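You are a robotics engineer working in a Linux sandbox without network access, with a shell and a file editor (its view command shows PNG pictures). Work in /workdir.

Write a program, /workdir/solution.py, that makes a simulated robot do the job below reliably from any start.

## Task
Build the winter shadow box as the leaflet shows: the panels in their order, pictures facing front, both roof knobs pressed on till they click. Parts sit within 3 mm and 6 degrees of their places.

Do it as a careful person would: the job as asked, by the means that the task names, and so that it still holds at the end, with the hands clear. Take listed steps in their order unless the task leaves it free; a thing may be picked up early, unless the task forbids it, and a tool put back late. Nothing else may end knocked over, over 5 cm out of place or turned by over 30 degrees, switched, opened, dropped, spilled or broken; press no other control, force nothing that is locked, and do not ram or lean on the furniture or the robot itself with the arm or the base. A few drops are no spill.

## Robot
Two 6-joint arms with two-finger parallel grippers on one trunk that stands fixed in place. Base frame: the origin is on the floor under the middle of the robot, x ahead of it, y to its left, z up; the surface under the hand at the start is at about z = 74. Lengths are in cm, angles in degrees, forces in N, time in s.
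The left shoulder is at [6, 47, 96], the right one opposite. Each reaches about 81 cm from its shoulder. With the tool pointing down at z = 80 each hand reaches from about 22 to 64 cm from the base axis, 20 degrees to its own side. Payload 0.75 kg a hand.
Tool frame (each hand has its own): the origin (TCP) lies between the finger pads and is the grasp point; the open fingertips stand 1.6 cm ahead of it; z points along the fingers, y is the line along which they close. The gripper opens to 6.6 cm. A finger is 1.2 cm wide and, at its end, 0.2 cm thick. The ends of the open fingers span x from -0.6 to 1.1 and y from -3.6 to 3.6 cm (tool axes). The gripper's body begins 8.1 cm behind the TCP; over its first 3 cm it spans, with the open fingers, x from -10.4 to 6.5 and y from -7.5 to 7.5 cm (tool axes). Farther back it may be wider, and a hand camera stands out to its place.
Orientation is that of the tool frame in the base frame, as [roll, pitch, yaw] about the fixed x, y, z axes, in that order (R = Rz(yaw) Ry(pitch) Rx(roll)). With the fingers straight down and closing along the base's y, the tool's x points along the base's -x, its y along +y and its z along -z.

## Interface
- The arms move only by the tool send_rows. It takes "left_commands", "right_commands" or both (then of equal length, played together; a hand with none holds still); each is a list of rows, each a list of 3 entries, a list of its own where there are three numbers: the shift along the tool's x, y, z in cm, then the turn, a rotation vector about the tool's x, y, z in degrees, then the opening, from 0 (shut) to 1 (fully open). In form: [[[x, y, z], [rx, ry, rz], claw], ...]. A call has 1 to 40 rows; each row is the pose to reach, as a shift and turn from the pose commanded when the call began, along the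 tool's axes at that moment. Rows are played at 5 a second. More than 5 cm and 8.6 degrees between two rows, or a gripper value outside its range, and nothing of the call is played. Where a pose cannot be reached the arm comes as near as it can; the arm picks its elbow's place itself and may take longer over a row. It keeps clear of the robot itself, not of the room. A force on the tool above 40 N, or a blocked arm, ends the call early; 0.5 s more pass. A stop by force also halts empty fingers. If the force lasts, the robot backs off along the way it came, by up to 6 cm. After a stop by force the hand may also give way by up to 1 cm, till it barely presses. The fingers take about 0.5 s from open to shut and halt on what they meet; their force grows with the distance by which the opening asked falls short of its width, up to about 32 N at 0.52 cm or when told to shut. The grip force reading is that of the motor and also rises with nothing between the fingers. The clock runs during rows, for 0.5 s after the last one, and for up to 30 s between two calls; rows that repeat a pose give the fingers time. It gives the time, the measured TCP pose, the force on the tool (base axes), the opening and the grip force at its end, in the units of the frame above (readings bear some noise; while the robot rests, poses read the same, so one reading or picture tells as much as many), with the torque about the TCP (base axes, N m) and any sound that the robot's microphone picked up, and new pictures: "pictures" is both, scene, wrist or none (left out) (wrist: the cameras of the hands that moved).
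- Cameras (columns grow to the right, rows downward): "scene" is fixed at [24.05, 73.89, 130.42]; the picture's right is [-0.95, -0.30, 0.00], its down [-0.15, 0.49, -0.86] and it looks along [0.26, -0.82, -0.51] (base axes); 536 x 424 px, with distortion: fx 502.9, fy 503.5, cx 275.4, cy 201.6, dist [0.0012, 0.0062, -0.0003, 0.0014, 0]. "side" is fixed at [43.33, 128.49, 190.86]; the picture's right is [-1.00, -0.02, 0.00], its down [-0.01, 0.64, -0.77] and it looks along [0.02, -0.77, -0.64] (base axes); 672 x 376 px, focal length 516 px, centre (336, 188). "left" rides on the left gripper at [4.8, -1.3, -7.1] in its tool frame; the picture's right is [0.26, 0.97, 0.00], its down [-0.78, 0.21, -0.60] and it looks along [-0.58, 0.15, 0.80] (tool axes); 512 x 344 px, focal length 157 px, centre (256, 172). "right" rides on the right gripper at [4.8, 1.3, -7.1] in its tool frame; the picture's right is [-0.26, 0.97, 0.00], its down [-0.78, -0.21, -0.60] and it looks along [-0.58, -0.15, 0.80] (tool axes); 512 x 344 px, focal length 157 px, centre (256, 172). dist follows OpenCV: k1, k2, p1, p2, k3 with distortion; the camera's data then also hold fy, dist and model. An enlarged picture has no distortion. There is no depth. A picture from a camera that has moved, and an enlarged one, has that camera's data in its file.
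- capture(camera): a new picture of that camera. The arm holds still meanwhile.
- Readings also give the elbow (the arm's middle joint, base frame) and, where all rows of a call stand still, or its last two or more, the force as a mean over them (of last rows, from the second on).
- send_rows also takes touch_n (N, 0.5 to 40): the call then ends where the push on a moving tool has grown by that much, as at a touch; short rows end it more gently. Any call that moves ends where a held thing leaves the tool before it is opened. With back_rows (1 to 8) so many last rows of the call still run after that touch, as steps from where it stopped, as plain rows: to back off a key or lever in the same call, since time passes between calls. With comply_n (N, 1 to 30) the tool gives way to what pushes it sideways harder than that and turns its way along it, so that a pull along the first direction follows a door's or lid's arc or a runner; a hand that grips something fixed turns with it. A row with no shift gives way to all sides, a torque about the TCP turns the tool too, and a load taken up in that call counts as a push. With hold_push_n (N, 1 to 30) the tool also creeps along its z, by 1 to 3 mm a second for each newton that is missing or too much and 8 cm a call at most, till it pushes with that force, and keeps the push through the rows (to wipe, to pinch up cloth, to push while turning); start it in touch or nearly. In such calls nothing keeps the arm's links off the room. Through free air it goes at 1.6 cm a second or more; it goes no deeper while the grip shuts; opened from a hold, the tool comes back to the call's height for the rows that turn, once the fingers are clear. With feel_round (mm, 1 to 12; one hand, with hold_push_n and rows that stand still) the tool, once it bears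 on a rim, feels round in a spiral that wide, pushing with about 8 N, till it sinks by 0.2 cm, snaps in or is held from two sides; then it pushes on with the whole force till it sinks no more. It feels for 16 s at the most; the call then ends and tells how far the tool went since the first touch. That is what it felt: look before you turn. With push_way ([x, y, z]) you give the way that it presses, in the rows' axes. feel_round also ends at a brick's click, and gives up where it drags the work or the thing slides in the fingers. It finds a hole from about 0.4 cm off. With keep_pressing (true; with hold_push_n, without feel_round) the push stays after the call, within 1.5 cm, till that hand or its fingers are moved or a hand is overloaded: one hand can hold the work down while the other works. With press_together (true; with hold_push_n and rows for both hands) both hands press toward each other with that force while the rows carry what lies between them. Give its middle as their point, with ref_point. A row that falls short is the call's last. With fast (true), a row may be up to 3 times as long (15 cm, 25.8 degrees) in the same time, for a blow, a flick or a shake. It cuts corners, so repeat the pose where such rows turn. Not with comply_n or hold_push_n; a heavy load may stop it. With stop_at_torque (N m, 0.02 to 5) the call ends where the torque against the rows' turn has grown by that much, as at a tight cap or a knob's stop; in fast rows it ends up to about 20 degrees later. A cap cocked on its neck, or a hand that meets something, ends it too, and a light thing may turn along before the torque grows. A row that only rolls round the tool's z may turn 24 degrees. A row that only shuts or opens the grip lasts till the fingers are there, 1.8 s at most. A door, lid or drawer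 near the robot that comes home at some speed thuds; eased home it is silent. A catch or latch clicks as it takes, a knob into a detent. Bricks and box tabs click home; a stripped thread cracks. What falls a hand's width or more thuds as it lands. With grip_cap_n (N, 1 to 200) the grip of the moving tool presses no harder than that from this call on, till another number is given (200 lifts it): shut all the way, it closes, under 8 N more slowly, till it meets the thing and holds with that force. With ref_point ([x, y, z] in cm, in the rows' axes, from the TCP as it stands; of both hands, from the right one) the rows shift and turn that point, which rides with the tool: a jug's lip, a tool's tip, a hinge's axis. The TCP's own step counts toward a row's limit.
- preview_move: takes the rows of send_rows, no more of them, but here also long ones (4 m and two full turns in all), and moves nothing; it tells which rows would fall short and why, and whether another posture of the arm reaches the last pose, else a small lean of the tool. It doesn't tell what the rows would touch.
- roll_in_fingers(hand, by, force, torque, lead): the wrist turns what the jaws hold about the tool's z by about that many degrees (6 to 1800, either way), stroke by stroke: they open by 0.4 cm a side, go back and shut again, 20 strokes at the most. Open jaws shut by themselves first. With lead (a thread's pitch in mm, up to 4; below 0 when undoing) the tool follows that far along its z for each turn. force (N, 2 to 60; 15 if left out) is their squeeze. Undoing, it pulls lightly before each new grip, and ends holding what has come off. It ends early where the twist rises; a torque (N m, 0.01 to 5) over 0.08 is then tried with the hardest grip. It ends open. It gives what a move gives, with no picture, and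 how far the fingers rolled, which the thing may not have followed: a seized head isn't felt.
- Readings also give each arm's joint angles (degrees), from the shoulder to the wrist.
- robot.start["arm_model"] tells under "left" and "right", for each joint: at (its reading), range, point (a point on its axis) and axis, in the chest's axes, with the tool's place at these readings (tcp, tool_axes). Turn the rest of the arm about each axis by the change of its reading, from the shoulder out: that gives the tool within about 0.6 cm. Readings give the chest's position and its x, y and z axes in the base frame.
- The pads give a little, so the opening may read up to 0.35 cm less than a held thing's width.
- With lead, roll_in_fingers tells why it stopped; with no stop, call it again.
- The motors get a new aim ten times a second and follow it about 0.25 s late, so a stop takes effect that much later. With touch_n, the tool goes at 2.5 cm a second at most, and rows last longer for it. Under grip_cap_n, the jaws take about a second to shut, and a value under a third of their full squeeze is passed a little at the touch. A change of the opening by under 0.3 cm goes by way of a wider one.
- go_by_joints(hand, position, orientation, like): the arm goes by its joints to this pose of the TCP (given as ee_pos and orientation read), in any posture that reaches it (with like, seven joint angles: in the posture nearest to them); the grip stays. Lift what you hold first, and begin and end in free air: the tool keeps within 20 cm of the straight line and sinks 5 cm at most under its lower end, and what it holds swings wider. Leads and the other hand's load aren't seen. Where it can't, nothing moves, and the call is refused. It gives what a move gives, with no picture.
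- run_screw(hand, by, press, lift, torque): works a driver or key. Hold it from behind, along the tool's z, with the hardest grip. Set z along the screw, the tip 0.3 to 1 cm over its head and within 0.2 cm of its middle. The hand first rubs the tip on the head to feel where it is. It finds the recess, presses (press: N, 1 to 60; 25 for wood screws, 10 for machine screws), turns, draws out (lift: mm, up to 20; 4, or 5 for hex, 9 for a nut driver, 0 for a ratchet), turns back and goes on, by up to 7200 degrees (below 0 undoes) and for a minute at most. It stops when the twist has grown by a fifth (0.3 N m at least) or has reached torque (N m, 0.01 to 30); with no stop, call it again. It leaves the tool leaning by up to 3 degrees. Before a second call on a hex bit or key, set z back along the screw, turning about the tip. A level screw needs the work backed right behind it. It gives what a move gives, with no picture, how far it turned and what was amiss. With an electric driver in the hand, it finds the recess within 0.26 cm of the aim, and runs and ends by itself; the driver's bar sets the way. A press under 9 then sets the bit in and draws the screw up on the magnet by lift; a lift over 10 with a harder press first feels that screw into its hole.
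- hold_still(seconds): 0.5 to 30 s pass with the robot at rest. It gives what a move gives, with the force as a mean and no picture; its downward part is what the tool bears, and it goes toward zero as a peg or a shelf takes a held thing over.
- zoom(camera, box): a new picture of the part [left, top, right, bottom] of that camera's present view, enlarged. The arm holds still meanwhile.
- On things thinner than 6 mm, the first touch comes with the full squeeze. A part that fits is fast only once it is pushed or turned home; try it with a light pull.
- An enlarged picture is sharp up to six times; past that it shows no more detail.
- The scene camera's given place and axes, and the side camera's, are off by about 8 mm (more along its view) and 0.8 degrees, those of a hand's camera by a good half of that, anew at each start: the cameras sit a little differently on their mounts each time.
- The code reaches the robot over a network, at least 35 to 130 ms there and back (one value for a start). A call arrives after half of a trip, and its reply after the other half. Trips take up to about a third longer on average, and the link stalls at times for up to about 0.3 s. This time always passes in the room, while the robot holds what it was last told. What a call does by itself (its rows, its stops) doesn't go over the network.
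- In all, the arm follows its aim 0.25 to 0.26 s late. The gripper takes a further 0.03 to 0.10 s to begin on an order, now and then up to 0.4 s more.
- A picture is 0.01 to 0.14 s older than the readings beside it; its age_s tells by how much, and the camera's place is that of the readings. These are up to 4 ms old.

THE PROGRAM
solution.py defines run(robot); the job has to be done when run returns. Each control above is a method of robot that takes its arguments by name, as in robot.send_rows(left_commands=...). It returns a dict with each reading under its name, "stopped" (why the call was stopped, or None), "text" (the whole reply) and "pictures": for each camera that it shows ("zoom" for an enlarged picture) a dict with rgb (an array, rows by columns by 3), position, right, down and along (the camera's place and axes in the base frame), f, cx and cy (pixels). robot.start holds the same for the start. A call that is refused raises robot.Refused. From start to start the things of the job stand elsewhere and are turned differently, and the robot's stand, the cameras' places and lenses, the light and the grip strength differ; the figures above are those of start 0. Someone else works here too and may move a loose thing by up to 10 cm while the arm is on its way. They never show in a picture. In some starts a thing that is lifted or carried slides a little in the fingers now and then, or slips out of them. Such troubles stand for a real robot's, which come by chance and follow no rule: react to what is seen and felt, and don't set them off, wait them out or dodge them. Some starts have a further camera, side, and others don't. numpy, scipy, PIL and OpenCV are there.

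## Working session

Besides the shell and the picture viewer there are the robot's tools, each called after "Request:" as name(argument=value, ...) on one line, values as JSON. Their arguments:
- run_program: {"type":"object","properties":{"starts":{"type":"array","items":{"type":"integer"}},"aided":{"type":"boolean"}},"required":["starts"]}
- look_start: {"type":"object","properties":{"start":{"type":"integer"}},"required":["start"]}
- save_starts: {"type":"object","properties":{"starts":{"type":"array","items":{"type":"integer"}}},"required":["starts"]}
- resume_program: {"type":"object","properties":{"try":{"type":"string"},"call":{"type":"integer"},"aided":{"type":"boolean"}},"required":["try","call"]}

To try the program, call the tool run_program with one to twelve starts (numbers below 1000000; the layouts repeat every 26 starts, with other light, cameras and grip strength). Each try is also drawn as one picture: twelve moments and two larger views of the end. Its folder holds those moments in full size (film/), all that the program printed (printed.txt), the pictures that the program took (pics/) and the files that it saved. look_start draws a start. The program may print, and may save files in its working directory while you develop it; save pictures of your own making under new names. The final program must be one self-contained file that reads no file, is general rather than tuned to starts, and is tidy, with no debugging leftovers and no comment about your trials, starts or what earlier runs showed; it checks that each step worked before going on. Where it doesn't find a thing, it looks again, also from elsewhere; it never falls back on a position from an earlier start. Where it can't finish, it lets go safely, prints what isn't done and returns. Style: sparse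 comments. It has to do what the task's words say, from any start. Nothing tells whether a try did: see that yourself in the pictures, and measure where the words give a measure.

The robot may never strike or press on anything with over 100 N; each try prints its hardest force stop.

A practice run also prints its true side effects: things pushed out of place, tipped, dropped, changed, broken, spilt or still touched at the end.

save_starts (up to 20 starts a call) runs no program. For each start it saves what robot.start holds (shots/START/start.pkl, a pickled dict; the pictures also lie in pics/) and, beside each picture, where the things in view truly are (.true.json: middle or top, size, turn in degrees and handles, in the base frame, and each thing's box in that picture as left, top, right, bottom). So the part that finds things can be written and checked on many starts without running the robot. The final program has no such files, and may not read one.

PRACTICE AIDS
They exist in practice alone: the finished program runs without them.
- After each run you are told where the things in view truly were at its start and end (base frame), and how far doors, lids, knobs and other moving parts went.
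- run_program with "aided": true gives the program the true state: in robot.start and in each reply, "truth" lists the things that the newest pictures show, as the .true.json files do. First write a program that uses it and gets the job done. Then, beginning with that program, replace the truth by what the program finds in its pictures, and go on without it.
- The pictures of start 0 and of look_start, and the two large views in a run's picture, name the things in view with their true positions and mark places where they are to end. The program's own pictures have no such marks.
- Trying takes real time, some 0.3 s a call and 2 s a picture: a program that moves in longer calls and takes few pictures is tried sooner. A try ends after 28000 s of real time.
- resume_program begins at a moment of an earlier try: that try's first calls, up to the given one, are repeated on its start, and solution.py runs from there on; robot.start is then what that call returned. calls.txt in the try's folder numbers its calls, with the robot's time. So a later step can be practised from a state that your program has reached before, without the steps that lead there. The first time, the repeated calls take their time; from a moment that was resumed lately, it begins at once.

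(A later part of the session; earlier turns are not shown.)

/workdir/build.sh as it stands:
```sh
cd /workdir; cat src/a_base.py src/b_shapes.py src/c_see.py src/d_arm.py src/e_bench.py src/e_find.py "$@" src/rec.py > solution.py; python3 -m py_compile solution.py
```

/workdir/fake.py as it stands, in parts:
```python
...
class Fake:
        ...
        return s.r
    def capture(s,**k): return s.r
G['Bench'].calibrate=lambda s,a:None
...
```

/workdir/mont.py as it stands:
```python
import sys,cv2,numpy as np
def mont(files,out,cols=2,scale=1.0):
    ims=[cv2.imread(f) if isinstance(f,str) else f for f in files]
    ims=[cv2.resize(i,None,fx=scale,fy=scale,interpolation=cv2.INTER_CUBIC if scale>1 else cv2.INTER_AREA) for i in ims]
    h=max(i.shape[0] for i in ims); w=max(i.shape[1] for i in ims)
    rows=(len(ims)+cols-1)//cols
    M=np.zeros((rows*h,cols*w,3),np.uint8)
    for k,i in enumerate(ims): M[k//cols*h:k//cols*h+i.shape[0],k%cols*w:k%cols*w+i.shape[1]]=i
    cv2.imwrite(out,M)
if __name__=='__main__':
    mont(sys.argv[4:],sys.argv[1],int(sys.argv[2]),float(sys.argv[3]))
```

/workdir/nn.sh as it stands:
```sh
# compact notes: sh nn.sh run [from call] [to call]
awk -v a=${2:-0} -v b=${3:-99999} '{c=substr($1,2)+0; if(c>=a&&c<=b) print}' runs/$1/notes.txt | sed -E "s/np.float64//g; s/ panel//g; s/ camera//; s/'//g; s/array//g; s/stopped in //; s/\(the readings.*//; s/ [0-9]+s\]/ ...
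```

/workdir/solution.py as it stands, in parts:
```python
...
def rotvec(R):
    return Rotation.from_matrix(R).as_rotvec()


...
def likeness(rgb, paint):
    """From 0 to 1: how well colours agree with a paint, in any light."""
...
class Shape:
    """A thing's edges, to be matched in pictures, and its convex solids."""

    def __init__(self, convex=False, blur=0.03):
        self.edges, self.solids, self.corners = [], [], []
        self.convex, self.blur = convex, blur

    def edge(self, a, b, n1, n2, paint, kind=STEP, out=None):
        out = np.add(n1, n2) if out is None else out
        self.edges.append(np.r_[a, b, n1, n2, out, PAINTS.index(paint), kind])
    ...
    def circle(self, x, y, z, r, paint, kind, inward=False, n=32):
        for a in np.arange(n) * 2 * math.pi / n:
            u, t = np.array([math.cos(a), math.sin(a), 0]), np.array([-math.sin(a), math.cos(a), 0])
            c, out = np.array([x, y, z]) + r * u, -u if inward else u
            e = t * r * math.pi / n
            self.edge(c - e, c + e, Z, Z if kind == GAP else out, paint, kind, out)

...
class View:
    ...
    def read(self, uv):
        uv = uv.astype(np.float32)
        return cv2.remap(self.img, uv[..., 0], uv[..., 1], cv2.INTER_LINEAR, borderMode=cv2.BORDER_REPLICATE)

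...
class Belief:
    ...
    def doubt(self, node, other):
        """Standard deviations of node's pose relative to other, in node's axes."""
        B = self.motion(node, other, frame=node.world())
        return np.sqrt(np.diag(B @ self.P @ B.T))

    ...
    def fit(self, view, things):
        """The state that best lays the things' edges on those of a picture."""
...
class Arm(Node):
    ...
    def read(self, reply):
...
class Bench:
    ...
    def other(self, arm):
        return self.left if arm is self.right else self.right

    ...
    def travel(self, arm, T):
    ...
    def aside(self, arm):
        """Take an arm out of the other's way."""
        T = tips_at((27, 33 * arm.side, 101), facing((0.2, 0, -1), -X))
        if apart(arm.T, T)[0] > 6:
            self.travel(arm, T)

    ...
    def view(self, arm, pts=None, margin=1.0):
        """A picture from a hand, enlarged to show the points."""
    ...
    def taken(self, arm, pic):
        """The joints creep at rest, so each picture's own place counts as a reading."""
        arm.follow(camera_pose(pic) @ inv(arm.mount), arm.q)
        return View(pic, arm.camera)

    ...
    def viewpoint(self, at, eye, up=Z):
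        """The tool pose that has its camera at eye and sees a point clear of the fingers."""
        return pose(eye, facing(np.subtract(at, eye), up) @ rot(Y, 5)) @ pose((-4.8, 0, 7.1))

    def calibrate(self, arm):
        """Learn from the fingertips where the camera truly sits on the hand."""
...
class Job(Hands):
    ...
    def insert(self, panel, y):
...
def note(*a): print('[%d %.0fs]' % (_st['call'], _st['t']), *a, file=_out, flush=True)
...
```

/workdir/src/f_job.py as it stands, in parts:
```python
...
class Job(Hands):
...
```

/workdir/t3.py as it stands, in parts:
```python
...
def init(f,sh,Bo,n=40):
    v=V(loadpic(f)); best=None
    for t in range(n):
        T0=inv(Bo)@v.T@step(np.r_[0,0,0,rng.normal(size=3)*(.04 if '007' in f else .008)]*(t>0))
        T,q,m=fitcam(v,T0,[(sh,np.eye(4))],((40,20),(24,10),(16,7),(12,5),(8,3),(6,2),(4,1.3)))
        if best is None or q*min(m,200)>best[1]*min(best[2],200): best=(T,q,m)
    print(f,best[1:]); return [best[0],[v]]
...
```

```bash
cd /workdir && for s in 2 3 4 13; do echo == $s; W=260 sh nn.sh 012_start$s | grep -E "SERVO|ASKEW|TROUBLE|MISSED|STOP"; done
```

```text
== 2
 24 SERVO far jump .1 .06 .23 
 31 SERVO far ease.3 .11 .07 .19 
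 38 SERVO far ease.12 .08 .08 .18 
 52 SERVO far uni.4 .08 .06 .14 
 66 SERVO far uni.2 .07 .02 .03 
 76 SERVO near jump .09 .04 .14 
 83 SERVO near ease.3 .05 .03 .04 
 90 SERVO near ease.12 .06 .06 .17 
 104 SERVO near uni.4 .06 .07 .08 
 118 SERVO near uni.2 .09 .02 .04 
 139 ASKEW fir 24 cap 10 z 8.9 .0:0.73 .0:0.73 .4:0.73 1.4:0.73 1.6:0.73 2.1:0.59 2.6:0.23 end .17 -.15 .63 -1.27 1 10 
 159 ASKEW cottage -24 cap 16 z 8.1 .0:0.49 -.0:0.49 .3:0.49 1.2:0.49 1.7:0.49 2.4:0.17 end .13 .23 .02 -.32 0 2 
 181 ASKEW sky 32 cap 200 z 8.9 .0:0.82 -.0:0.79 .0:0.79 1.0:0.76 1.8:0.73 1.9:0.73 2.0:0.66 3.9:0.13 end .13 -.09 .41 -.97 0 9 
 201 ASKEW mountain -16 cap 10 z 8.1 .0:0.40 .0:0.40 .0:0.40 1.1:0.40 1.7:0.40 2.0:0.40 2.7:0.20 end .13 -.06 -.13 -.24 0 3 
 223 ASKEW arch 36 cap 16 z 8.9 .0:0.76 -.0:0.59 .0:0.59 .9:0.56 1.8:0.49 2.3:0.36 2.6:0.33 2.9:0.17 end .13 -.34 -.26 -1.1 -4 14 
 243 ASKEW snowman -24 cap 200 z 8.1 .0:0.49 .0:0.49 .0:0.49 .6:0.46 1.7:0.49 1.8:0.46 3.2:0.13 end .13 -.03 -.07 -.32 0 3 
 250 look left {board .86 frame .75} MISSED tower 
 250 TROUBLE tower the tower is not where it was
== 3
 24 SERVO far jump .07 .08 .26 
 31 SERVO far ease.3 .04 .09 .2 
 38 SERVO far ease.12 .1 .07 .07 
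 52 SERVO far uni.4 .03 .06 .06 
 66 SERVO far uni.2 .07 .05 .09 
 76 SERVO near jump .07 .11 .1 
 83 SERVO near ease.3 .06 .07 .13 
 90 SERVO near ease.12 .07 .05 .07 
 104 SERVO near uni.4 .05 .04 .05 
 118 SERVO near uni.2 .04 .04 .06 
 139 ASKEW fir 24 cap 10 z 8.1 .0:0.56 .0:0.56 .7:0.56 1.3:0.56 1.6:0.56 2.2:0.22 2.6:0.22 end .17 .01 .27 -.41 0 3 
 160 ASKEW cottage -24 cap 16 z 8.9 .0:0.67 .0:0.67 .5:0.62 1.1:0.62 1.6:0.64 2.0:0.59 2.4:0.50 3.4:0.17 end .17 .21 -.03 -.27 0 3 
 161 STOP row 9 right hand : the held thing left the tool; the commanded pose is now the measured one
 161 TROUBLE cottage the cottage has slipped from the fingers
 181 ASKEW sky 32 cap 200 z 8.1 .0:0.87 -.0:0.84 .1:0.84 1.0:0.78 1.8:0.76 2.0:0.73 2.5:0.70 2.9:0.62 3.8:0.14 end .14 .21 .12 -1.03 1 10 
 202 ASKEW mountain -16 cap 10 z 8.9 .0:0.50 .0:0.50 .0:0.50 1.3:0.48 1.6:0.48 2.1:0.45 2.3:0.42 3.2:0.22 end .17 .05 -.41 -.55 0 6 
 214 STOP row 6 left hand : the held thing left the tool; the commanded pose is now the measured one
 217 ASKEW arch 36 cap 16 z 8.1 .0:0.70 -.0:0.00 end .0 -3.21 -1.62 -3.28 -36 5 
 239 ASKEW snowman -24 cap 200 z 8.9 .0:0.67 -.0:0.64 .0:0.64 .7:0.62 1.7:0.62 1.8:0.62 2.1:0.56 2.5:0.50 4.6:0.17 end .17 .07 -.32 -.9 0 6 
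 264 ASKEW tower 24 cap 10 z 8.1 .0:0.53 .0:0.53 .4:0.53 1.5:0.53 1.6:0.53 1.9:0.53 2.8:0.20 end .14 -.08 .27 -.51 0 6 
== 4
 24 SERVO far jump .13 .09 .29 
 31 SERVO far ease.3 .15 .04 .24 
 38 SERVO far ease.12 .06 .13 .2 
 52 SERVO far uni.4 .1 .07 .07 
 66 SERVO far uni.2 .03 .05 .07 
 76 SERVO near jump .06 .05 .08 
 83 SERVO near ease.3 .05 .09 .04 
 90 SERVO near ease.12 .06 .06 .03 
 104 SERVO near uni.4 .09 .06 .03 
 118 SERVO near uni.2 .05 .06 .06 
 138 ASKEW fir 24 cap 16 z 8.9 .0:0.72 .0:0.68 .3:0.72 1.1:0.72 1.7:0.68 2.6:0.20 end .16 -.33 .07 -.35 0 3 
 157 ASKEW cottage -24 cap 200 z 8.1 .0:0.48 -.0:0.48 .2:0.48 1.1:0.48 1.9:0.12 2.3:0.12 end .12 -.19 .02 .12 -1 1 
 180 ASKEW sky 32 cap 10 z 8.9 .0:0.88 -.0:0.88 .3:0.88 1.2:0.88 1.7:0.84 1.9:0.84 2.2:0.80 3.6:0.16 end .16 -.74 .24 -2.67 -2 11 
 199 ASKEW mountain -16 cap 16 z 8.1 .0:0.36 .0:0.36 .1:0.40 1.0:0.36 1.7:0.36 2.3:0.16 end .12 -.34 -.17 .02 0 1 
 220 ASKEW arch 36 cap 200 z 8.9 .0:1.00 .0:0.96 .1:0.96 .2:1.00 1.6:0.96 1.8:0.92 2.1:0.84 4.2:0.16 end .16 -.8 .15 -1. -1 10 
 220 TROUBLE arch no free way for the left arm
 238 ASKEW snowman -24 cap 10 z 8.1 .0:0.52 -.0:0.56 -.0:0.56 .8:0.56 1.7:0.52 2.0:0.52 2.9:0.20 end .12 -.53 -.28 -.92 -1 7 
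 245 look left {board .79 frame .74} MISSED tower 
 245 TROUBLE tower the tower is not where it was
== 13
 28 SERVO far jump .07 .07 .22 
 35 SERVO far ease.3 .13 .09 .28 
 42 SERVO far ease.12 .08 .07 .14 
 56 SERVO far uni.4 .09 .04 .07 
 70 SERVO far uni.2 .06 .05 .07 
 80 SERVO near jump .08 .03 .11 
 87 SERVO near ease.3 .06 .06 .13 
 94 SERVO near ease.12 .04 .06 .13 
 108 SERVO near uni.4 .06 .06 .08 
 122 SERVO near uni.2 .08 .04 .1 
 143 ASKEW fir 24 cap 200 z 8.1 .0:0.53 -.0:0.49 .1:0.51 1.2:0.49 2.1:0.16 2.2:0.16 2.6:0.16 end .16 -.16 -.05 .04 0 1 
 165 ASKEW cottage -24 cap 10 z 8.9 .0:0.73 .0:0.73 .5:0.72 1.2:0.70 1.7:0.69 2.1:0.61 2.3:0.58 3.5:0.18 end .13 -.02 0. -1.91 2 12 
 188 ASKEW sky 32 cap 16 z 8.1 .0:1.00 .0:0.99 .1:1.00 1.1:0.96 1.7:0.94 2.0:0.85 2.5:0.73 2.8:0.69 3.8:0.20 end .16 -.07 .32 -1.05 1 9 
 207 ASKEW mountain -16 cap 200 z 8.9 .0:0.42 .0:0.40 .0:0.40 .6:0.42 1.6:0.40 2.8:0.16 end .16 .35 .33 -.08 1 1 
 214 look left {board .8 frame .72 tower .9} MISSED arch 
 214 TROUBLE arch the arch is not where it was
 239 ASKEW snowman -24 cap 16 z 8.9 .0:0.61 .1:0.61 .8:0.61 1.3:0.61 1.6:0.61 1.8:0.60 2.1:0.57 2.5:0.49 4.6:0.20 end .16 .14 .16 -.9 1 6 
 259 ASKEW tower 24 cap 200 z 8.1 .0:0.58 .0:0.53 .0:0.55 .1:0.55 1.1:0.53 3.0:0.16 end .16 -.04 .48 .05 1 1 
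```

```bash
cd /workdir && ls runs/012_start2/o02[45]* runs/012_start13/o021* runs/012_start4/o024*; python3 mont.py v/m.png 3 1 runs/012_start2/o0250.jpg runs/012_start13/o0214.jpg runs/012_start4/o0245.jpg runs/012_start2/o0248.jpg runs/012_start13/o0212.jpg runs/012_start3/o0248.jpg; sh nn.sh 012_start2 243 252;  sh nn.sh 012_start13 207 216
```

```text
runs/012_start13/o0214.jpg
runs/012_start13/o0219.jpg
runs/012_start2/o0250.jpg
runs/012_start4/o0245.jpg
 243 ASKEW snowman -24 cap 200 z 8.1 .0:0.49 .0:0.49 .0:0.49 .6:0.46 1.7:0.49 1.8:0.46 3.2:0.13 end .13 -.03 -.07 -.32 0 3 
 250 look left {board .86 frame .75} MISSED tower 
 250 TROUBLE tower the tower is not where it was
 207 ASKEW mountain -16 cap 200 z 8.9 .0:0.42 .0:0.40 .0:0.40 .6:0.42 1.6:0.40 2.8:0.16 end .16 .35 .33 -.08 1 1 
 214 look left {board .8 frame .72 tower .9} MISSED arch 
 214 TROUBLE arch the arch is not where it was[ WARN:0@0.012] global loadsave.cpp:275 findDecoder imread_('runs/012_start2/o0248.jpg'): can't open/read file: check file path/integrity
[ WARN:0@0.012] global loadsave.cpp:275 findDecoder imread_('runs/012_start13/o0212.jpg'): can't open/read file: check file path/integrity
Traceback (most recent call last):
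  File "/workdir/mont.py", line 11, in <module>
    mont(sys.argv[4:],sys.argv[1],int(sys.argv[2]),float(sys.argv[3]))
    ~~~~^^^^^^^^^^^^^^^^^^^^^^^^^^^^^^^^^^^^^^^^^^^^^^^^^^^^^^^^^^^^^^
  File "/workdir/mont.py", line 4, in mont
    ims=[cv2.resize(i,None,fx=scale,fy=scale,interpolation=cv2.INTER_CUBIC if scale>1 else cv2.INTER_AREA) for i in ims]
         ~~~~~~~~~~^^^^^^^^^^^^^^^^^^^^^^^^^^^^^^^^^^^^^^^^^^^^^^^^^^^^^^^^^^^^^^^^^^^^^^^^^^^^^^^^^^^^^^^
cv2.error: OpenCV(4.12.0) /io/opencv/modules/imgproc/src/resize.cpp:4208: error: (-215:Assertion failed) !ssize.empty() in function 'resize'
```

View /workdir/v/m.png

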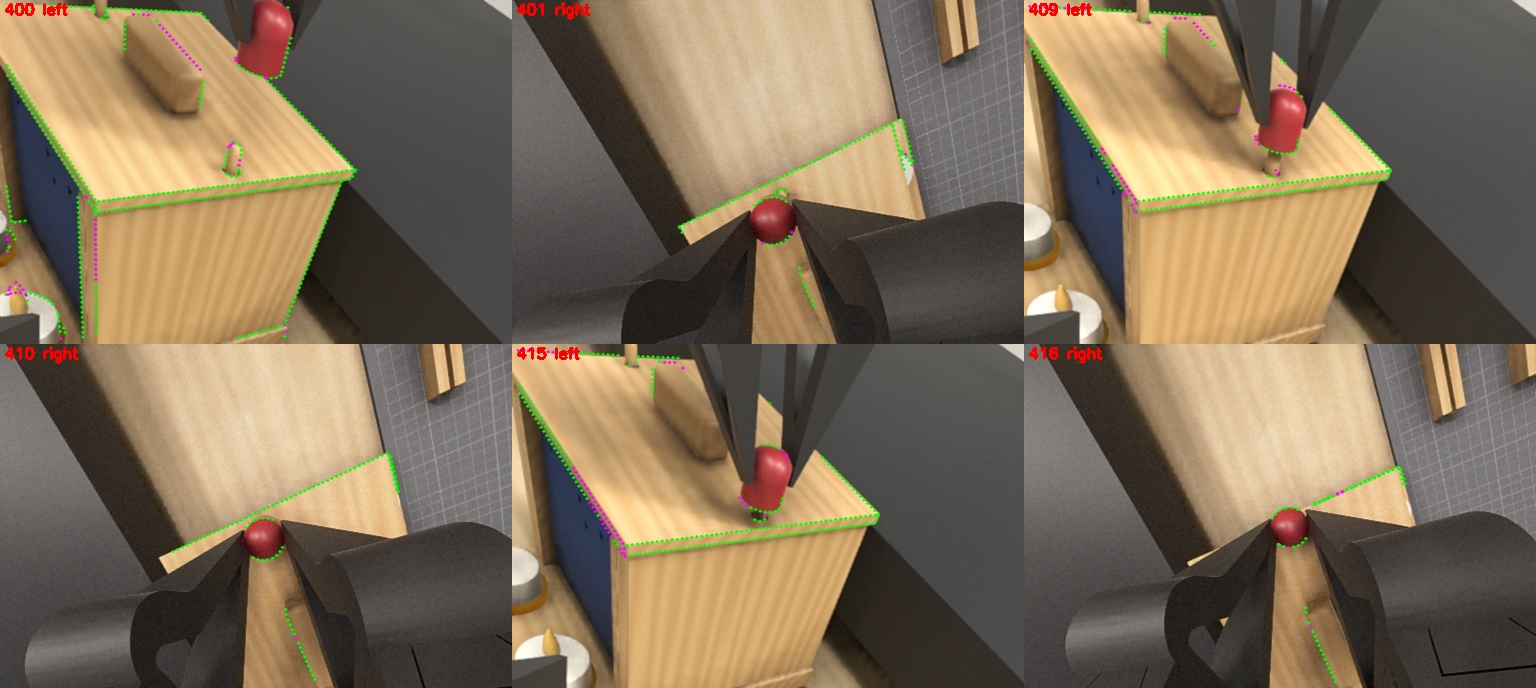

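```bash
cd /workdir && python3 mont.py v/m.png 2 1.2 runs/012_start2/o0250.jpg runs/012_start13/o0214.jpg runs/012_start4/o0245.jpg runs/012_start13/o0219.jpg
```

```text
(no output)
```

View /workdir/v/m.png

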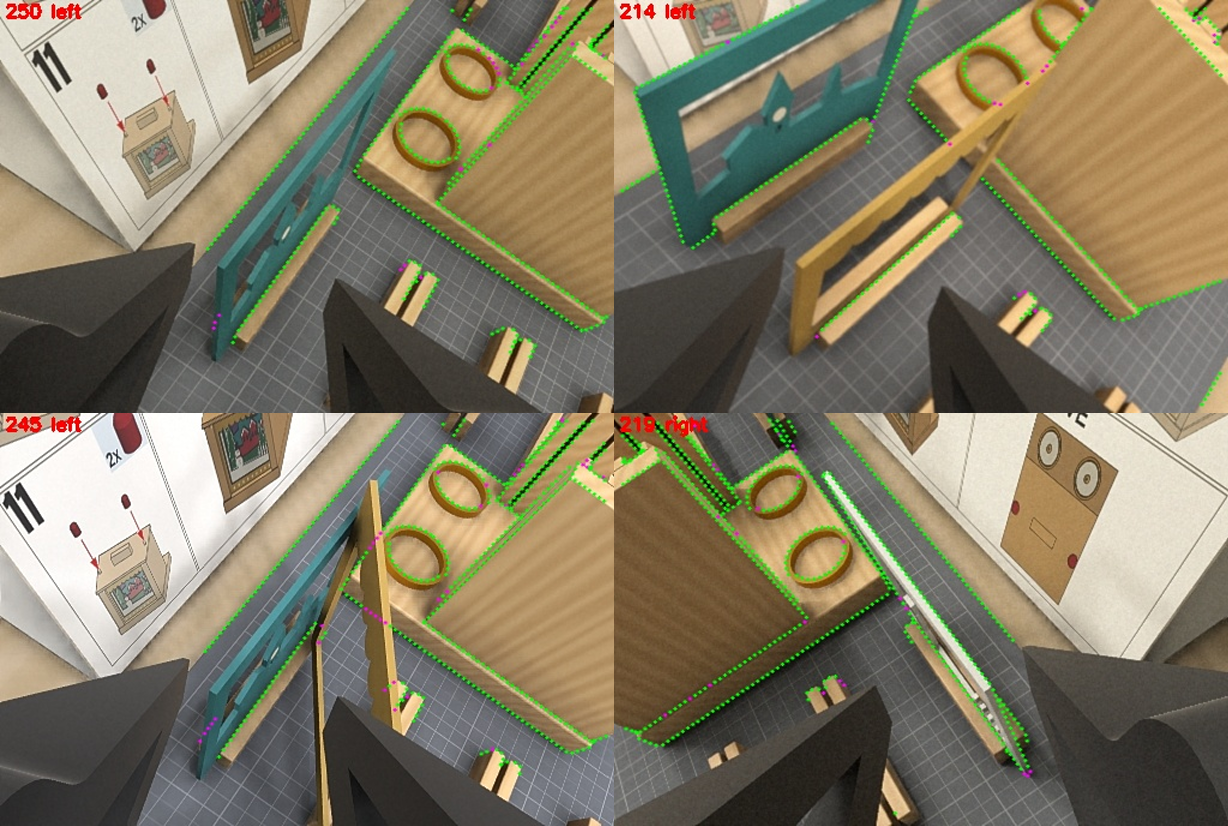

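```bash
cd /workdir && ls runs/012_start2 | grep -v jpg; cp solution.py v/sol012.py; cat > replay.py <<'E'
# replay(RUN, source, call): runs the source on the logged replies up to that call; gives the globals, the bench and the reply
import pickle,sys,os,numpy as np,cv2
class Halt(BaseException): pass
def unpack(d):
    d=dict(d); d['pictures']={k:{**v,'rgb':cv2.imdecode(v['rgb'],1)} for k,v in d.get('pictures',{}).items()}; return d
def replay(run,source,call,patch=None):
    L=pickle.load(open(f'/workdir/runs/{run}/log.pkl','rb')); src=open(source).read()
    os.makedirs('/tmp/rp'+run,exist_ok=True); os.chdir('/tmp/rp'+run); G={}; exec(src,G)
    if patch: patch(G)
    box={}; init=G['Bench'].__init__
    def i2(s,r): box['b']=s; init(s,r)
    G['Bench'].__init__=i2
    class R:
        class Refused(Exception): pass
        start=unpack(L[0][2]); i=0
        def __getattr__(s,n):
            def f(**k):
                s.i+=1
                if s.i>=len(L): raise Halt
                m,kk,d=L[s.i]
                if m!=n: print('DIVERGED',s.i,m,n); raise Halt
                if isinstance(d,str): raise s.Refused(d)
                d=unpack(d)
                if s.i==call: box['d']=d; box['k']=kk; raise Halt
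                return d
            return f
    try: G['_run'](G['_Rec'](R()))
    except Halt: pass
    os.chdir('/workdir')
    return G,box['b'],box.get('d'),box.get('k')
def overlay(G,view,best,name,scale=2):
    im=cv2.resize(np.ascontiguousarray(view.rgb[...,::-1]),None,fx=scale,fy=scale,interpolation=cv2.INTER_CUBIC)
    for u,w,k in zip(best['S']['uv'],best['fit'],best['S']['kind']):
        if k!=3: cv2.circle(im,tuple(np.round(((u+.5)*scale-.5)*8).astype(int).tolist()),10,(0,255,0) if w>.3 else (255,0,255),-1,cv2.LINE_AA,3)
    cv2.imwrite(name,im)
E
cat > v/a.py <<'E'
import sys; sys.path.insert(0,'/workdir')
from replay import *
run,call=sys.argv[1],int(sys.argv[2])
G,b,d,k=replay(run,'v/sol012.py',call); globals().update({k:v for k,v in G.items() if k not in('run','__name__')})
b.belief.quiet=1
arm=b.left if k['camera']=='left' else b.right
v=b.taken(arm,d['pictures']['zoom']); T=[n for n in b.things if n.known]
best=b.belief.fit(v,T); print([(n.name,c,round(s,2)) for n,c,s in zip(T,best['count'],best['share']) if c])
overlay(G,v,best,'v/o%d.png'%call,1.5)
for n in b.panels:
    if n.known: print(n.name,n.T[:3,3],np.degrees(rotvec(n.T[:3,:3])),b.belief.doubt(n,b.board))
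S=best['S']
for i,n in enumerate(T):
    if 'panel' in n.name and (S['thing']==i).sum():
        m=S['thing']==i; c=v.read((S['uv'][m]-2*S['normal'][m])[None])[0]; l=np.log(c+4)
        print(n.name); print(np.c_[c,l[:,0]-l[:,1],l[:,2]-l[:,1],likeness(c,S['paint'][m]),best['fit'][m]][::8])
E
python3 v/a.py 012_start2 250 & python3 v/a.py 012_start13 214 > v/2.txt; wait; cat v/2.txt;  python3 mont.py v/m.png 2 1 v/o250.png v/o214.png
```

```text
calls.txt
film
film.png
log.pkl
notes.txt
pics
printed.txt
solution.py
[('board', np.float64(127.0), np.float64(0.86)), ('frame', np.float64(344.0), np.float64(0.74)), ('tower panel', np.float64(96.0), np.float64(0.18))]
tower panel [-17.22  11.04  -0.02] [0.16 0.06 0.06] [0.02 0.02 0.02 0.   0.   0.  ]
tower panel
[[ 48.15  77.22  73.16  -0.44  -0.05   1.     0.  ]
 [ 67.65  68.05  66.21  -0.01  -0.03   0.04   0.02]
 [ 70.25  72.19  70.12  -0.03  -0.03   0.05   0.02]
 [ 99.99 102.67 100.47  -0.03  -0.02   0.05   0.02]
 [103.72 107.13 105.81  -0.03  -0.01   0.05   0.03]
 [ 92.09 106.5  103.41  -0.14  -0.03   0.24   0.01]
 [ 48.08  82.11  78.81  -0.5   -0.04   1.     0.65]
 [ 61.56 101.78  96.87  -0.48  -0.05   1.     0.87]
 [ 82.5   85.5   83.5   -0.03  -0.02   0.05   0.01]
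 [ 94.38  93.56  93.19   0.01  -0.     0.03   0.02]
 [102.63 102.57 100.86   0.    -0.02   0.03   0.01]
 [ 48.03  86.44  81.97  -0.55  -0.05   1.     0.24]]
[('board', np.float64(107.0), np.float64(0.78)), ('frame', np.float64(214.0), np.float64(0.72)), ('tower panel', np.float64(83.0), np.float64(0.9)), ('arch panel', np.float64(107.0), np.float64(0.33))]
tower panel [-17.24  11.03  -0.01] [ 0.77 -0.01  0.05] [0.03 0.04 0.02 0.01 0.   0.  ]
snowman panel [17.2  11.05  0.  ] [ 2.39 -0.03  0.04] [0.02 0.02 0.02 0.   0.   0.  ]
arch panel [-17.23   4.     0.01] [-3.23 -0.01  0.02] [0.01 0.02 0.02 0.   0.   0.  ]
tower panel
[[ 80.2  128.43 123.3   -0.45  -0.04   1.     0.94]
 [ 89.22 144.09 138.    -0.46  -0.04   1.     0.96]
 [ 95.91 152.47 145.36  -0.45  -0.05   1.     0.9 ]
 [ 92.47 149.05 143.18  -0.46  -0.04   1.     0.97]
 [ 37.37  58.46  54.73  -0.41  -0.06   1.     0.94]
 [ 51.6   89.58  85.84  -0.52  -0.04   1.     0.92]
 [ 56.29  96.83  89.35  -0.51  -0.08   1.     0.92]
 [ 40.66  59.34  57.34  -0.35  -0.03   1.     0.81]
 [ 49.59  80.34  74.34  -0.45  -0.07   1.     0.92]
 [ 55.81  78.2   69.05  -0.32  -0.12   0.91   0.9 ]
 [ 57.62  86.48  77.2   -0.38  -0.11   0.96   0.95]]
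arch panel
[[139.98 104.74  45.49   0.28  -0.79   1.     0.37]
 [134.91 101.55  43.95   0.27  -0.79   1.     0.35]
 [166.48 127.67  58.66   0.26  -0.74   1.     0.34]
 [187.58 145.98  68.     0.24  -0.73   1.     0.32]
 [189.69 147.8   71.05   0.24  -0.7    1.     0.33]
 [189.52 147.28  71.71   0.25  -0.69   1.     0.34]
 [191.04 150.64  72.94   0.23  -0.7    1.     0.28]
 [106.93  83.12  43.51   0.24  -0.61   0.99   0.85]
 [141.91 109.02  61.91   0.26  -0.54   0.91   0.79]
 [171.48 135.51  76.64   0.23  -0.55   0.99   0.32]
 [171.7  136.89  87.46   0.22  -0.43   0.9    0.02]
 [179.91 142.86  93.66   0.22  -0.41   0.8    0.02]
 [114.1   87.83  43.37   0.25  -0.66   1.     0.53]
 [137.75 102.75  49.     0.28  -0.7    0.98   0.31]]
```

View /workdir/v/m.png

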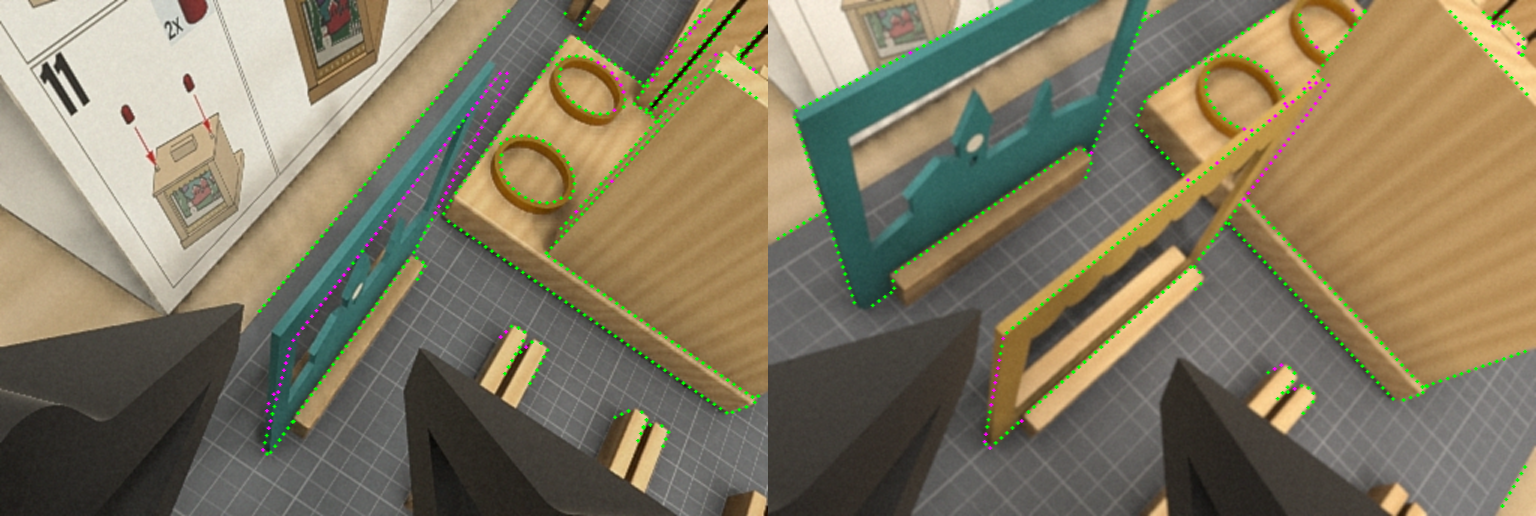

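```bash
cd /workdir && cat > v/b.py <<'E'
import pickle,sys,numpy as np
L=pickle.load(open(f'runs/{sys.argv[1]}/log.pkl','rb')); h=sys.argv[2]
for i in range(int(sys.argv[3]),int(sys.argv[4])+1):
    n,k,d=L[i]
    if isinstance(d,str) or h+'_ee_pos' not in d: print(i,n); continue
    r=k.get(h+'_commands'); print(i,n,d['time'],len(r or []),r and np.round(r[-1][0],1),{a:b for a,b in k.items() if 'comm' not in a},d[h+'_ee_pos'],d[h+'_force'],d[h+'_finger_gap'],d[h+'_gripper_force'],d.get('heard',''),d['stopped'] or '')
E
python3 v/b.py 012_start3 right 148 164; python3 v/b.py 012_start3 left 211 216
```

```text
148 zoom
149 send_rows 300.2 4 [-1.1  0.   2.1] {} [51.21, -24.64, 84.01] [-9.4, -3.8, 5.5] 3.39 0.1  
150 send_rows 302.3 3 [0. 0. 0.] {'grip_cap_n': 16} [51.28, -24.64, 84.02] [-4.9, -3.5, 2.5] 0.67 16.5  
151 send_rows 304.1 6 [ 1.3  0.2 -0.8] {} [51.24, -24.63, 84.04] [4.4, -0.9, -7.1] 0.67 16.4  
152 send_rows 306.1 7 [ 0.6  0.  -0.6] {} [51.11, -24.52, 84.53] [8.2, 3.1, -9.8] 0.62 15.9  
153 send_rows 308.0 6 [ 0.4  0.3 -0.5] {} [51.25, -24.64, 85.14] [11.4, 3.2, -10.8] 0.62 16.2  
154 send_rows 309.4 4 [ 0.5  0.  -0.3] {} [51.22, -24.67, 85.63] [5.0, 1.1, -11.5] 0.64 16.3  
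155 send_rows 310.9 4 [ 0.5  0.  -0.3] {} [51.28, -24.65, 86.0] [11.6, 4.2, -11.5] 0.59 14.9  
156 send_rows 312.4 4 [ 0.5 -0.1 -0.3] {} [51.08, -24.49, 86.37] [6.3, 4.6, -11.6] 0.5 14.0  
157 send_rows 314.0 5 [ 0.3  0.3 -0.4] {} [51.46, -24.98, 87.43] [2.8, -0.2, -7.6] 0.17 20.2  
158 send_rows 315.2 3 [0. 0. 0.] {'grip_cap_n': 200} [51.51, -24.99, 87.49] [5.4, -0.8, -7.9] 0.17 20.2  
159 send_rows 316.2 2 [ 0.7 -0.4 -0.2] {} [51.35, -24.7, 88.04] [1.8, 0.7, -8.5] 0.17 20.2  
160 capture
161 send_rows 318.7 40 [ -5.1 -11.7 -20.5] {} [47.16, -24.61, 95.66] [-7.4, -3.1, 2.3] 0.0 15.9  stopped in row 9 (right hand): the held thing left the tool; the commanded pose is now the measured one
162 send_rows 320.9 3 [0. 0. 0.] {} [47.12, -24.66, 95.48] [-3.4, -1.5, -1.9] 3.0 0.1  
163 send_rows 322.4 4 [ 3.9  1.9 -3. ] {} [47.18, -24.8, 99.24] [0.5, 1.2, -8.1] 3.0 0.1  
164 send_rows 326.8 19 [  1.8 -16.1 -14.6] {} [27.57, -33.06, 103.37] [7.0, 4.7, 1.9] 3.0 0.0  
211 zoom
212 send_rows 435.5 4 [-1.2 -0.4  2. ] {} [59.93, 22.76, 83.46] [-12.7, 4.0, 4.7] 3.36 0.0  
213 send_rows 437.3 3 [0. 0. 0.] {'grip_cap_n': 16} [60.05, 22.67, 83.55] [-1.2, 1.0, 5.1] 0.7 17.7  
214 send_rows 439.0 6 [ 1.3  0.2 -0.7] {} [60.02, 22.7, 83.51] [2.9, -1.3, 0.6] 0.0 14.4  stopped in row 6 (left hand): the held thing left the tool; the commanded pose is now the measured one
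215 send_rows 440.2 3 [0. 0. 0.] {'grip_cap_n': 200} [60.02, 22.71, 83.51] [1.6, -0.8, 0.2] 0.0 14.2  
216 send_rows 441.7 4 [ 4.3  0.4 -2.9] {} [59.82, 22.76, 86.99] [1.8, -1.9, -7.6] 0.0 14.2  
```

View /workdir/runs/012_start3/film.png

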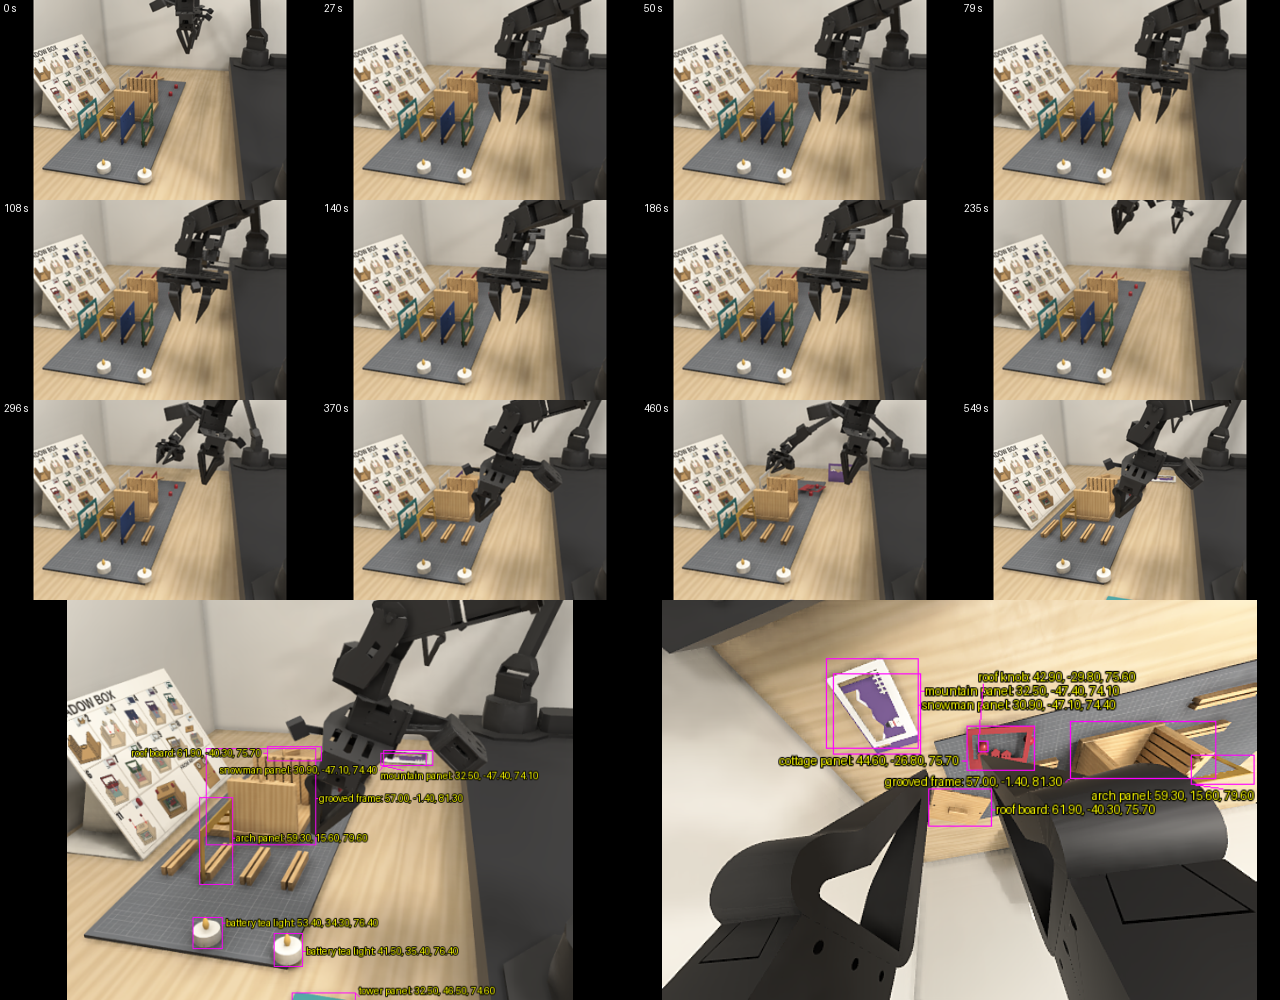

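```bash
cd /workdir && for s in 22 52 8; do echo == $s; W=170 sh nn.sh 011_start$s | awk '/choose knob/{f=1} f' | grep -v -E "look|watch|CHECK" | head -34; done
```

```text
== 22
 387 choose knob right 2.7 -.15 -.83 2.06 .05 .27 -.96 0 16. -47. 96. 26. 36. 96. 
 395 take knob off .04 -.05 .04 -.1 -.17 .13 
 396 gap 1.7 12.34 4.22 -2.33 32.6
 397 lift None -1.7 -.2 -9.6 1.7
 408 align 0 6 .5 -.69 2.39 -> .22 -.08 -.31 
 413 align 1 3 .31 -.37 -.32 -> -.04 .03 .04 
 414 sunk -.43 .28 1.06 1.4 3.9 12.4 
 416 seen -.4 .2 1.05 est 27.39 7.15 88.24 .6 true 44.0 -21.1 75.6 89.0 0 28.1 7.1 88.4 83.0 4 est 29.88 -.31 80.72 -89.3 true 30.4 -.4 80.7 -90.0 0 
 417 STOP row 5 right hand : it sank and bears again or is held from two sides; the commanded pose is now the measured one
 417 press left_mean force: -2.61 .58 2.03 right_mean force: 1.21 4.99 12.04 "right joints allow a turn about the tools z of: 10.0 -330.0 " the right tool went since the 
 417 felt -1.09 .31 -.02 
 418 press left_mean force: -1.63 .13 .12 right_mean force: 1.81 5.92 8.54 "right joints allow a turn about the tools z of: 10.0 -330.0 " stops so far: 2 the hardest at 4
 418 pressed 10 -2.04 .62 -1.18 1.81 5.92 8.54 
 419 press left_mean force: -1.19 .13 .11 right_mean force: 1.66 6.89 19.33 "right joints allow a turn about the tools z of: 10.0 -330.0 " stops so far: 2 the hardest at 
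 419 pressed 18 -2.45 .78 -1.59 1.66 6.89 19.33 
 420 press left_mean force: -.98 .19 .08 right_mean force: .23 4.02 28.25 "right joints allow a turn about the tools z of: 10.0 -330.0 " stops so far: 2 the hardest at 40
 420 pressed 26 -3.06 1.06 -1.98 .23 4.02 28.25 
 421 SOUND heard thud
 424 TROUBLE the knob is not to be seen
 428 choose knob left 1.8 -.83 -.15 2.06 .27 .05 -.96 0 -71. -56. 83. 19. 60. 89. 
 432 TROUBLE the knob is not where it was
 436 choose knob left 1.8 -.83 -.15 2.06 .27 .05 -.96 0 -71. -56. 83. 19. 60. 89. 
 438 TROUBLE the knob is not where it was
 438 choose knob right .0 -.42 0. 2.1 0. 0. -1. 0 33. -40. 79. 1. 51. -148. 
 446 take knob off .09 .03 -.05 .31 -.38 .09 
 447 gap 1.7 -8.71 -6.54 -.09 33.2
 448 lift None -2.4 -1.8 -8.1 1.7
 459 align 0 6 -.96 -.64 2.97 -> .05 .03 .16 
 465 align 1 4 .28 -.24 .06 -> -.06 -.06 -.03 
 466 sunk -.15 .03 1.21 -2.4 -1.9 26.3 
 468 seen -.64 .49 1.8 est 27.83 -6.88 88.99 -119.0 true 27.7 -7.0 88.7 -28.0 5 25.4 8.4 75.0 -74.0 0 est 29.87 -.32 80.72 -89.2 true 29.7 -3.2 80.7 -85.0 0 
 469 STOP row 5 right hand : it sank and bears again or is held from two sides; the commanded pose is now the measured one
 469 press left_mean force: -3.15 1.79 1.96 right_mean force: -2.17 -2.17 13.72 "right joints allow a turn about the tools z of: 170.0 -170.0 " the right tool went since 
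 469 felt -.02 .11 1.02 
== 52
 394 choose knob right 3.1 .3 -0. 2.34 -.42 0. -.91 0 21. -29. 63. 8. 82. -162. 
 398 TROUBLE the knob is not where it was
 402 choose knob right 3.1 .3 -0. 2.34 -.42 0. -.91 0 21. -31. 64. 7. 81. -162. 
 404 TROUBLE the knob is not where it was
 408 choose knob right 3.1 .3 -0. 2.34 -.42 0. -.91 0 21. -31. 65. 7. 81. -162. 
 411 TROUBLE the knob is not where it was
 411 choose knob right .0 -.42 0. 2.1 0. 0. -1. 0 34. -40. 80. -2. 51. -145. 
 417 take knob off -.01 .03 -.04 -.15 -.09 .05 
 418 gap 1.72 3.52 3.26 4.03 32.5
 419 lift None -.4 .3 -8.1 1.72
 424 align 0 1 -.41 .3 3.52 -> .05 0. -.14 
 430 align 1 4 .07 -.01 -.1 -> -.01 .05 .02 
 431 sunk -.47 .26 1.04 1.2 2.9 18.3 
 433 seen -.3 .09 1.64 est 27.29 -5.7 88.83 -118.4 true 27.3 -5.7 88.4 -31.0 9 53.8 -29.2 75.6 90.0 0 est 29.53 1.15 80.7 -88.1 true 29.8 1.0 80.7 -88.0 0 
 434 STOP row 5 right hand : it sank and bears again or is held from two sides; the commanded pose is now the measured one
 434 press left_mean force: -3.9 2.09 2.18 right_mean force: 1.49 2.65 12.25 "right joints allow a turn about the tools z of: 170.0 -170.0 " the right tool went since the
 434 felt -.48 .24 .74 
 435 press left_mean force: -6.44 3.02 .41 right_mean force: 2.06 5.54 11.51 "right joints allow a turn about the tools z of: 170.0 -170.0 " 
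 435 pressed 10 -1.05 .52 .44 2.06 5.54 11.51 
 436 press left_mean force: -3.27 1.62 .34 right_mean force: 1.3 4.93 21.3 "right joints allow a turn about the tools z of: 170.0 -170.0 " 
 436 pressed 18 -1.07 .55 .43 1.3 4.93 21.3 
 437 press left_mean force: -.37 .14 .29 right_mean force: .72 4.21 29.69 "right joints allow a turn about the tools z of: 170.0 -170.0 " 
 437 pressed 26 -1.09 .58 .41 .72 4.21 29.69 
 441 TROUBLE the knob is not to be seen
 445 choose knob None
 445 choose knob None
 445 TROUBLE the knob cannot be reached
 449 choose knob None
 449 choose knob None
 449 TROUBLE the knob cannot be reached
== 8
 370 choose knob right 2.6 .04 -0. 2.29 -.28 0. -.96 0 21. -36. 74. 8. 67. -162. 
 376 take knob off .06 -.08 .1 .06 -.12 .06 
 377 gap 1.72 8.39 2.32 6.62 21.2
 378 lift None -2.5 -.5 -6.8 1.72
 389 align 0 6 -.32 .35 2.71 -> .03 -.02 -.17 
 397 align 1 6 .09 -.2 -.22 -> .05 -.03 .05 
 398 SOUND heard snap
 398 sunk -.15 .03 .14 4. 8.7 11.7 
 400 TROUBLE the knob is not to be seen
 407 TROUBLE the knob is not to be seen
 410 SOUND heard pop
 414 TROUBLE the knob is not to be seen
```

```bash
cd /workdir
cat > src/x_survey.py <<'E'
def run(robot):
    b=Job(robot)
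    for arm in b.arms: b.calibrate(arm)
    for eye,targets in (((36,22,122),((50,22),(66,22),(36,22))),((44,42,116),((58,36),(40,36))),((42,4,116),((62,4),(44,4)))):
        for arm in b.arms:
            s=np.array([1,arm.side,1])
            if eye[1]<10: b.aside(b.other(arm))
            for t in targets:
                try: b.travel(arm,b.viewpoint(np.r_[t,74]*s,eye*s,-X))
                except Trouble as e: note(e,eye,t); continue
                robot.zoom(camera=arm.name,box=[116,0,396,188])
E
sh build.sh src/f_job.py src/x_survey.py; sed -i 's/    def capture(s,\*\*k): return s.r/    def capture(s,**k): return s.r\n    zoom=capture/' fake.py; python3 fake.py 0 reach free Error
```

```text
cpu 0 wall 0
[2124s]theleftarmcannotreach(42,4,116)(62,4)
[2124s]theleftarmcannotreach(42,4,116)(44,4)
[2227s]therightarmcannotreach(42,4,116)(62,4)
[2227s]therightarmcannotreach(42,4,116)(44,4)
```

```bash
cd /workdir && sed -i 's/(42,4,116),((62,4),(44,4))/(35,6,112),((62,0),(44,0))/' src/x_survey.py; sh build.sh src/f_job.py src/x_survey.py; python3 fake.py 0 reach free Error
```

```text
cpu 0 wall 0
```

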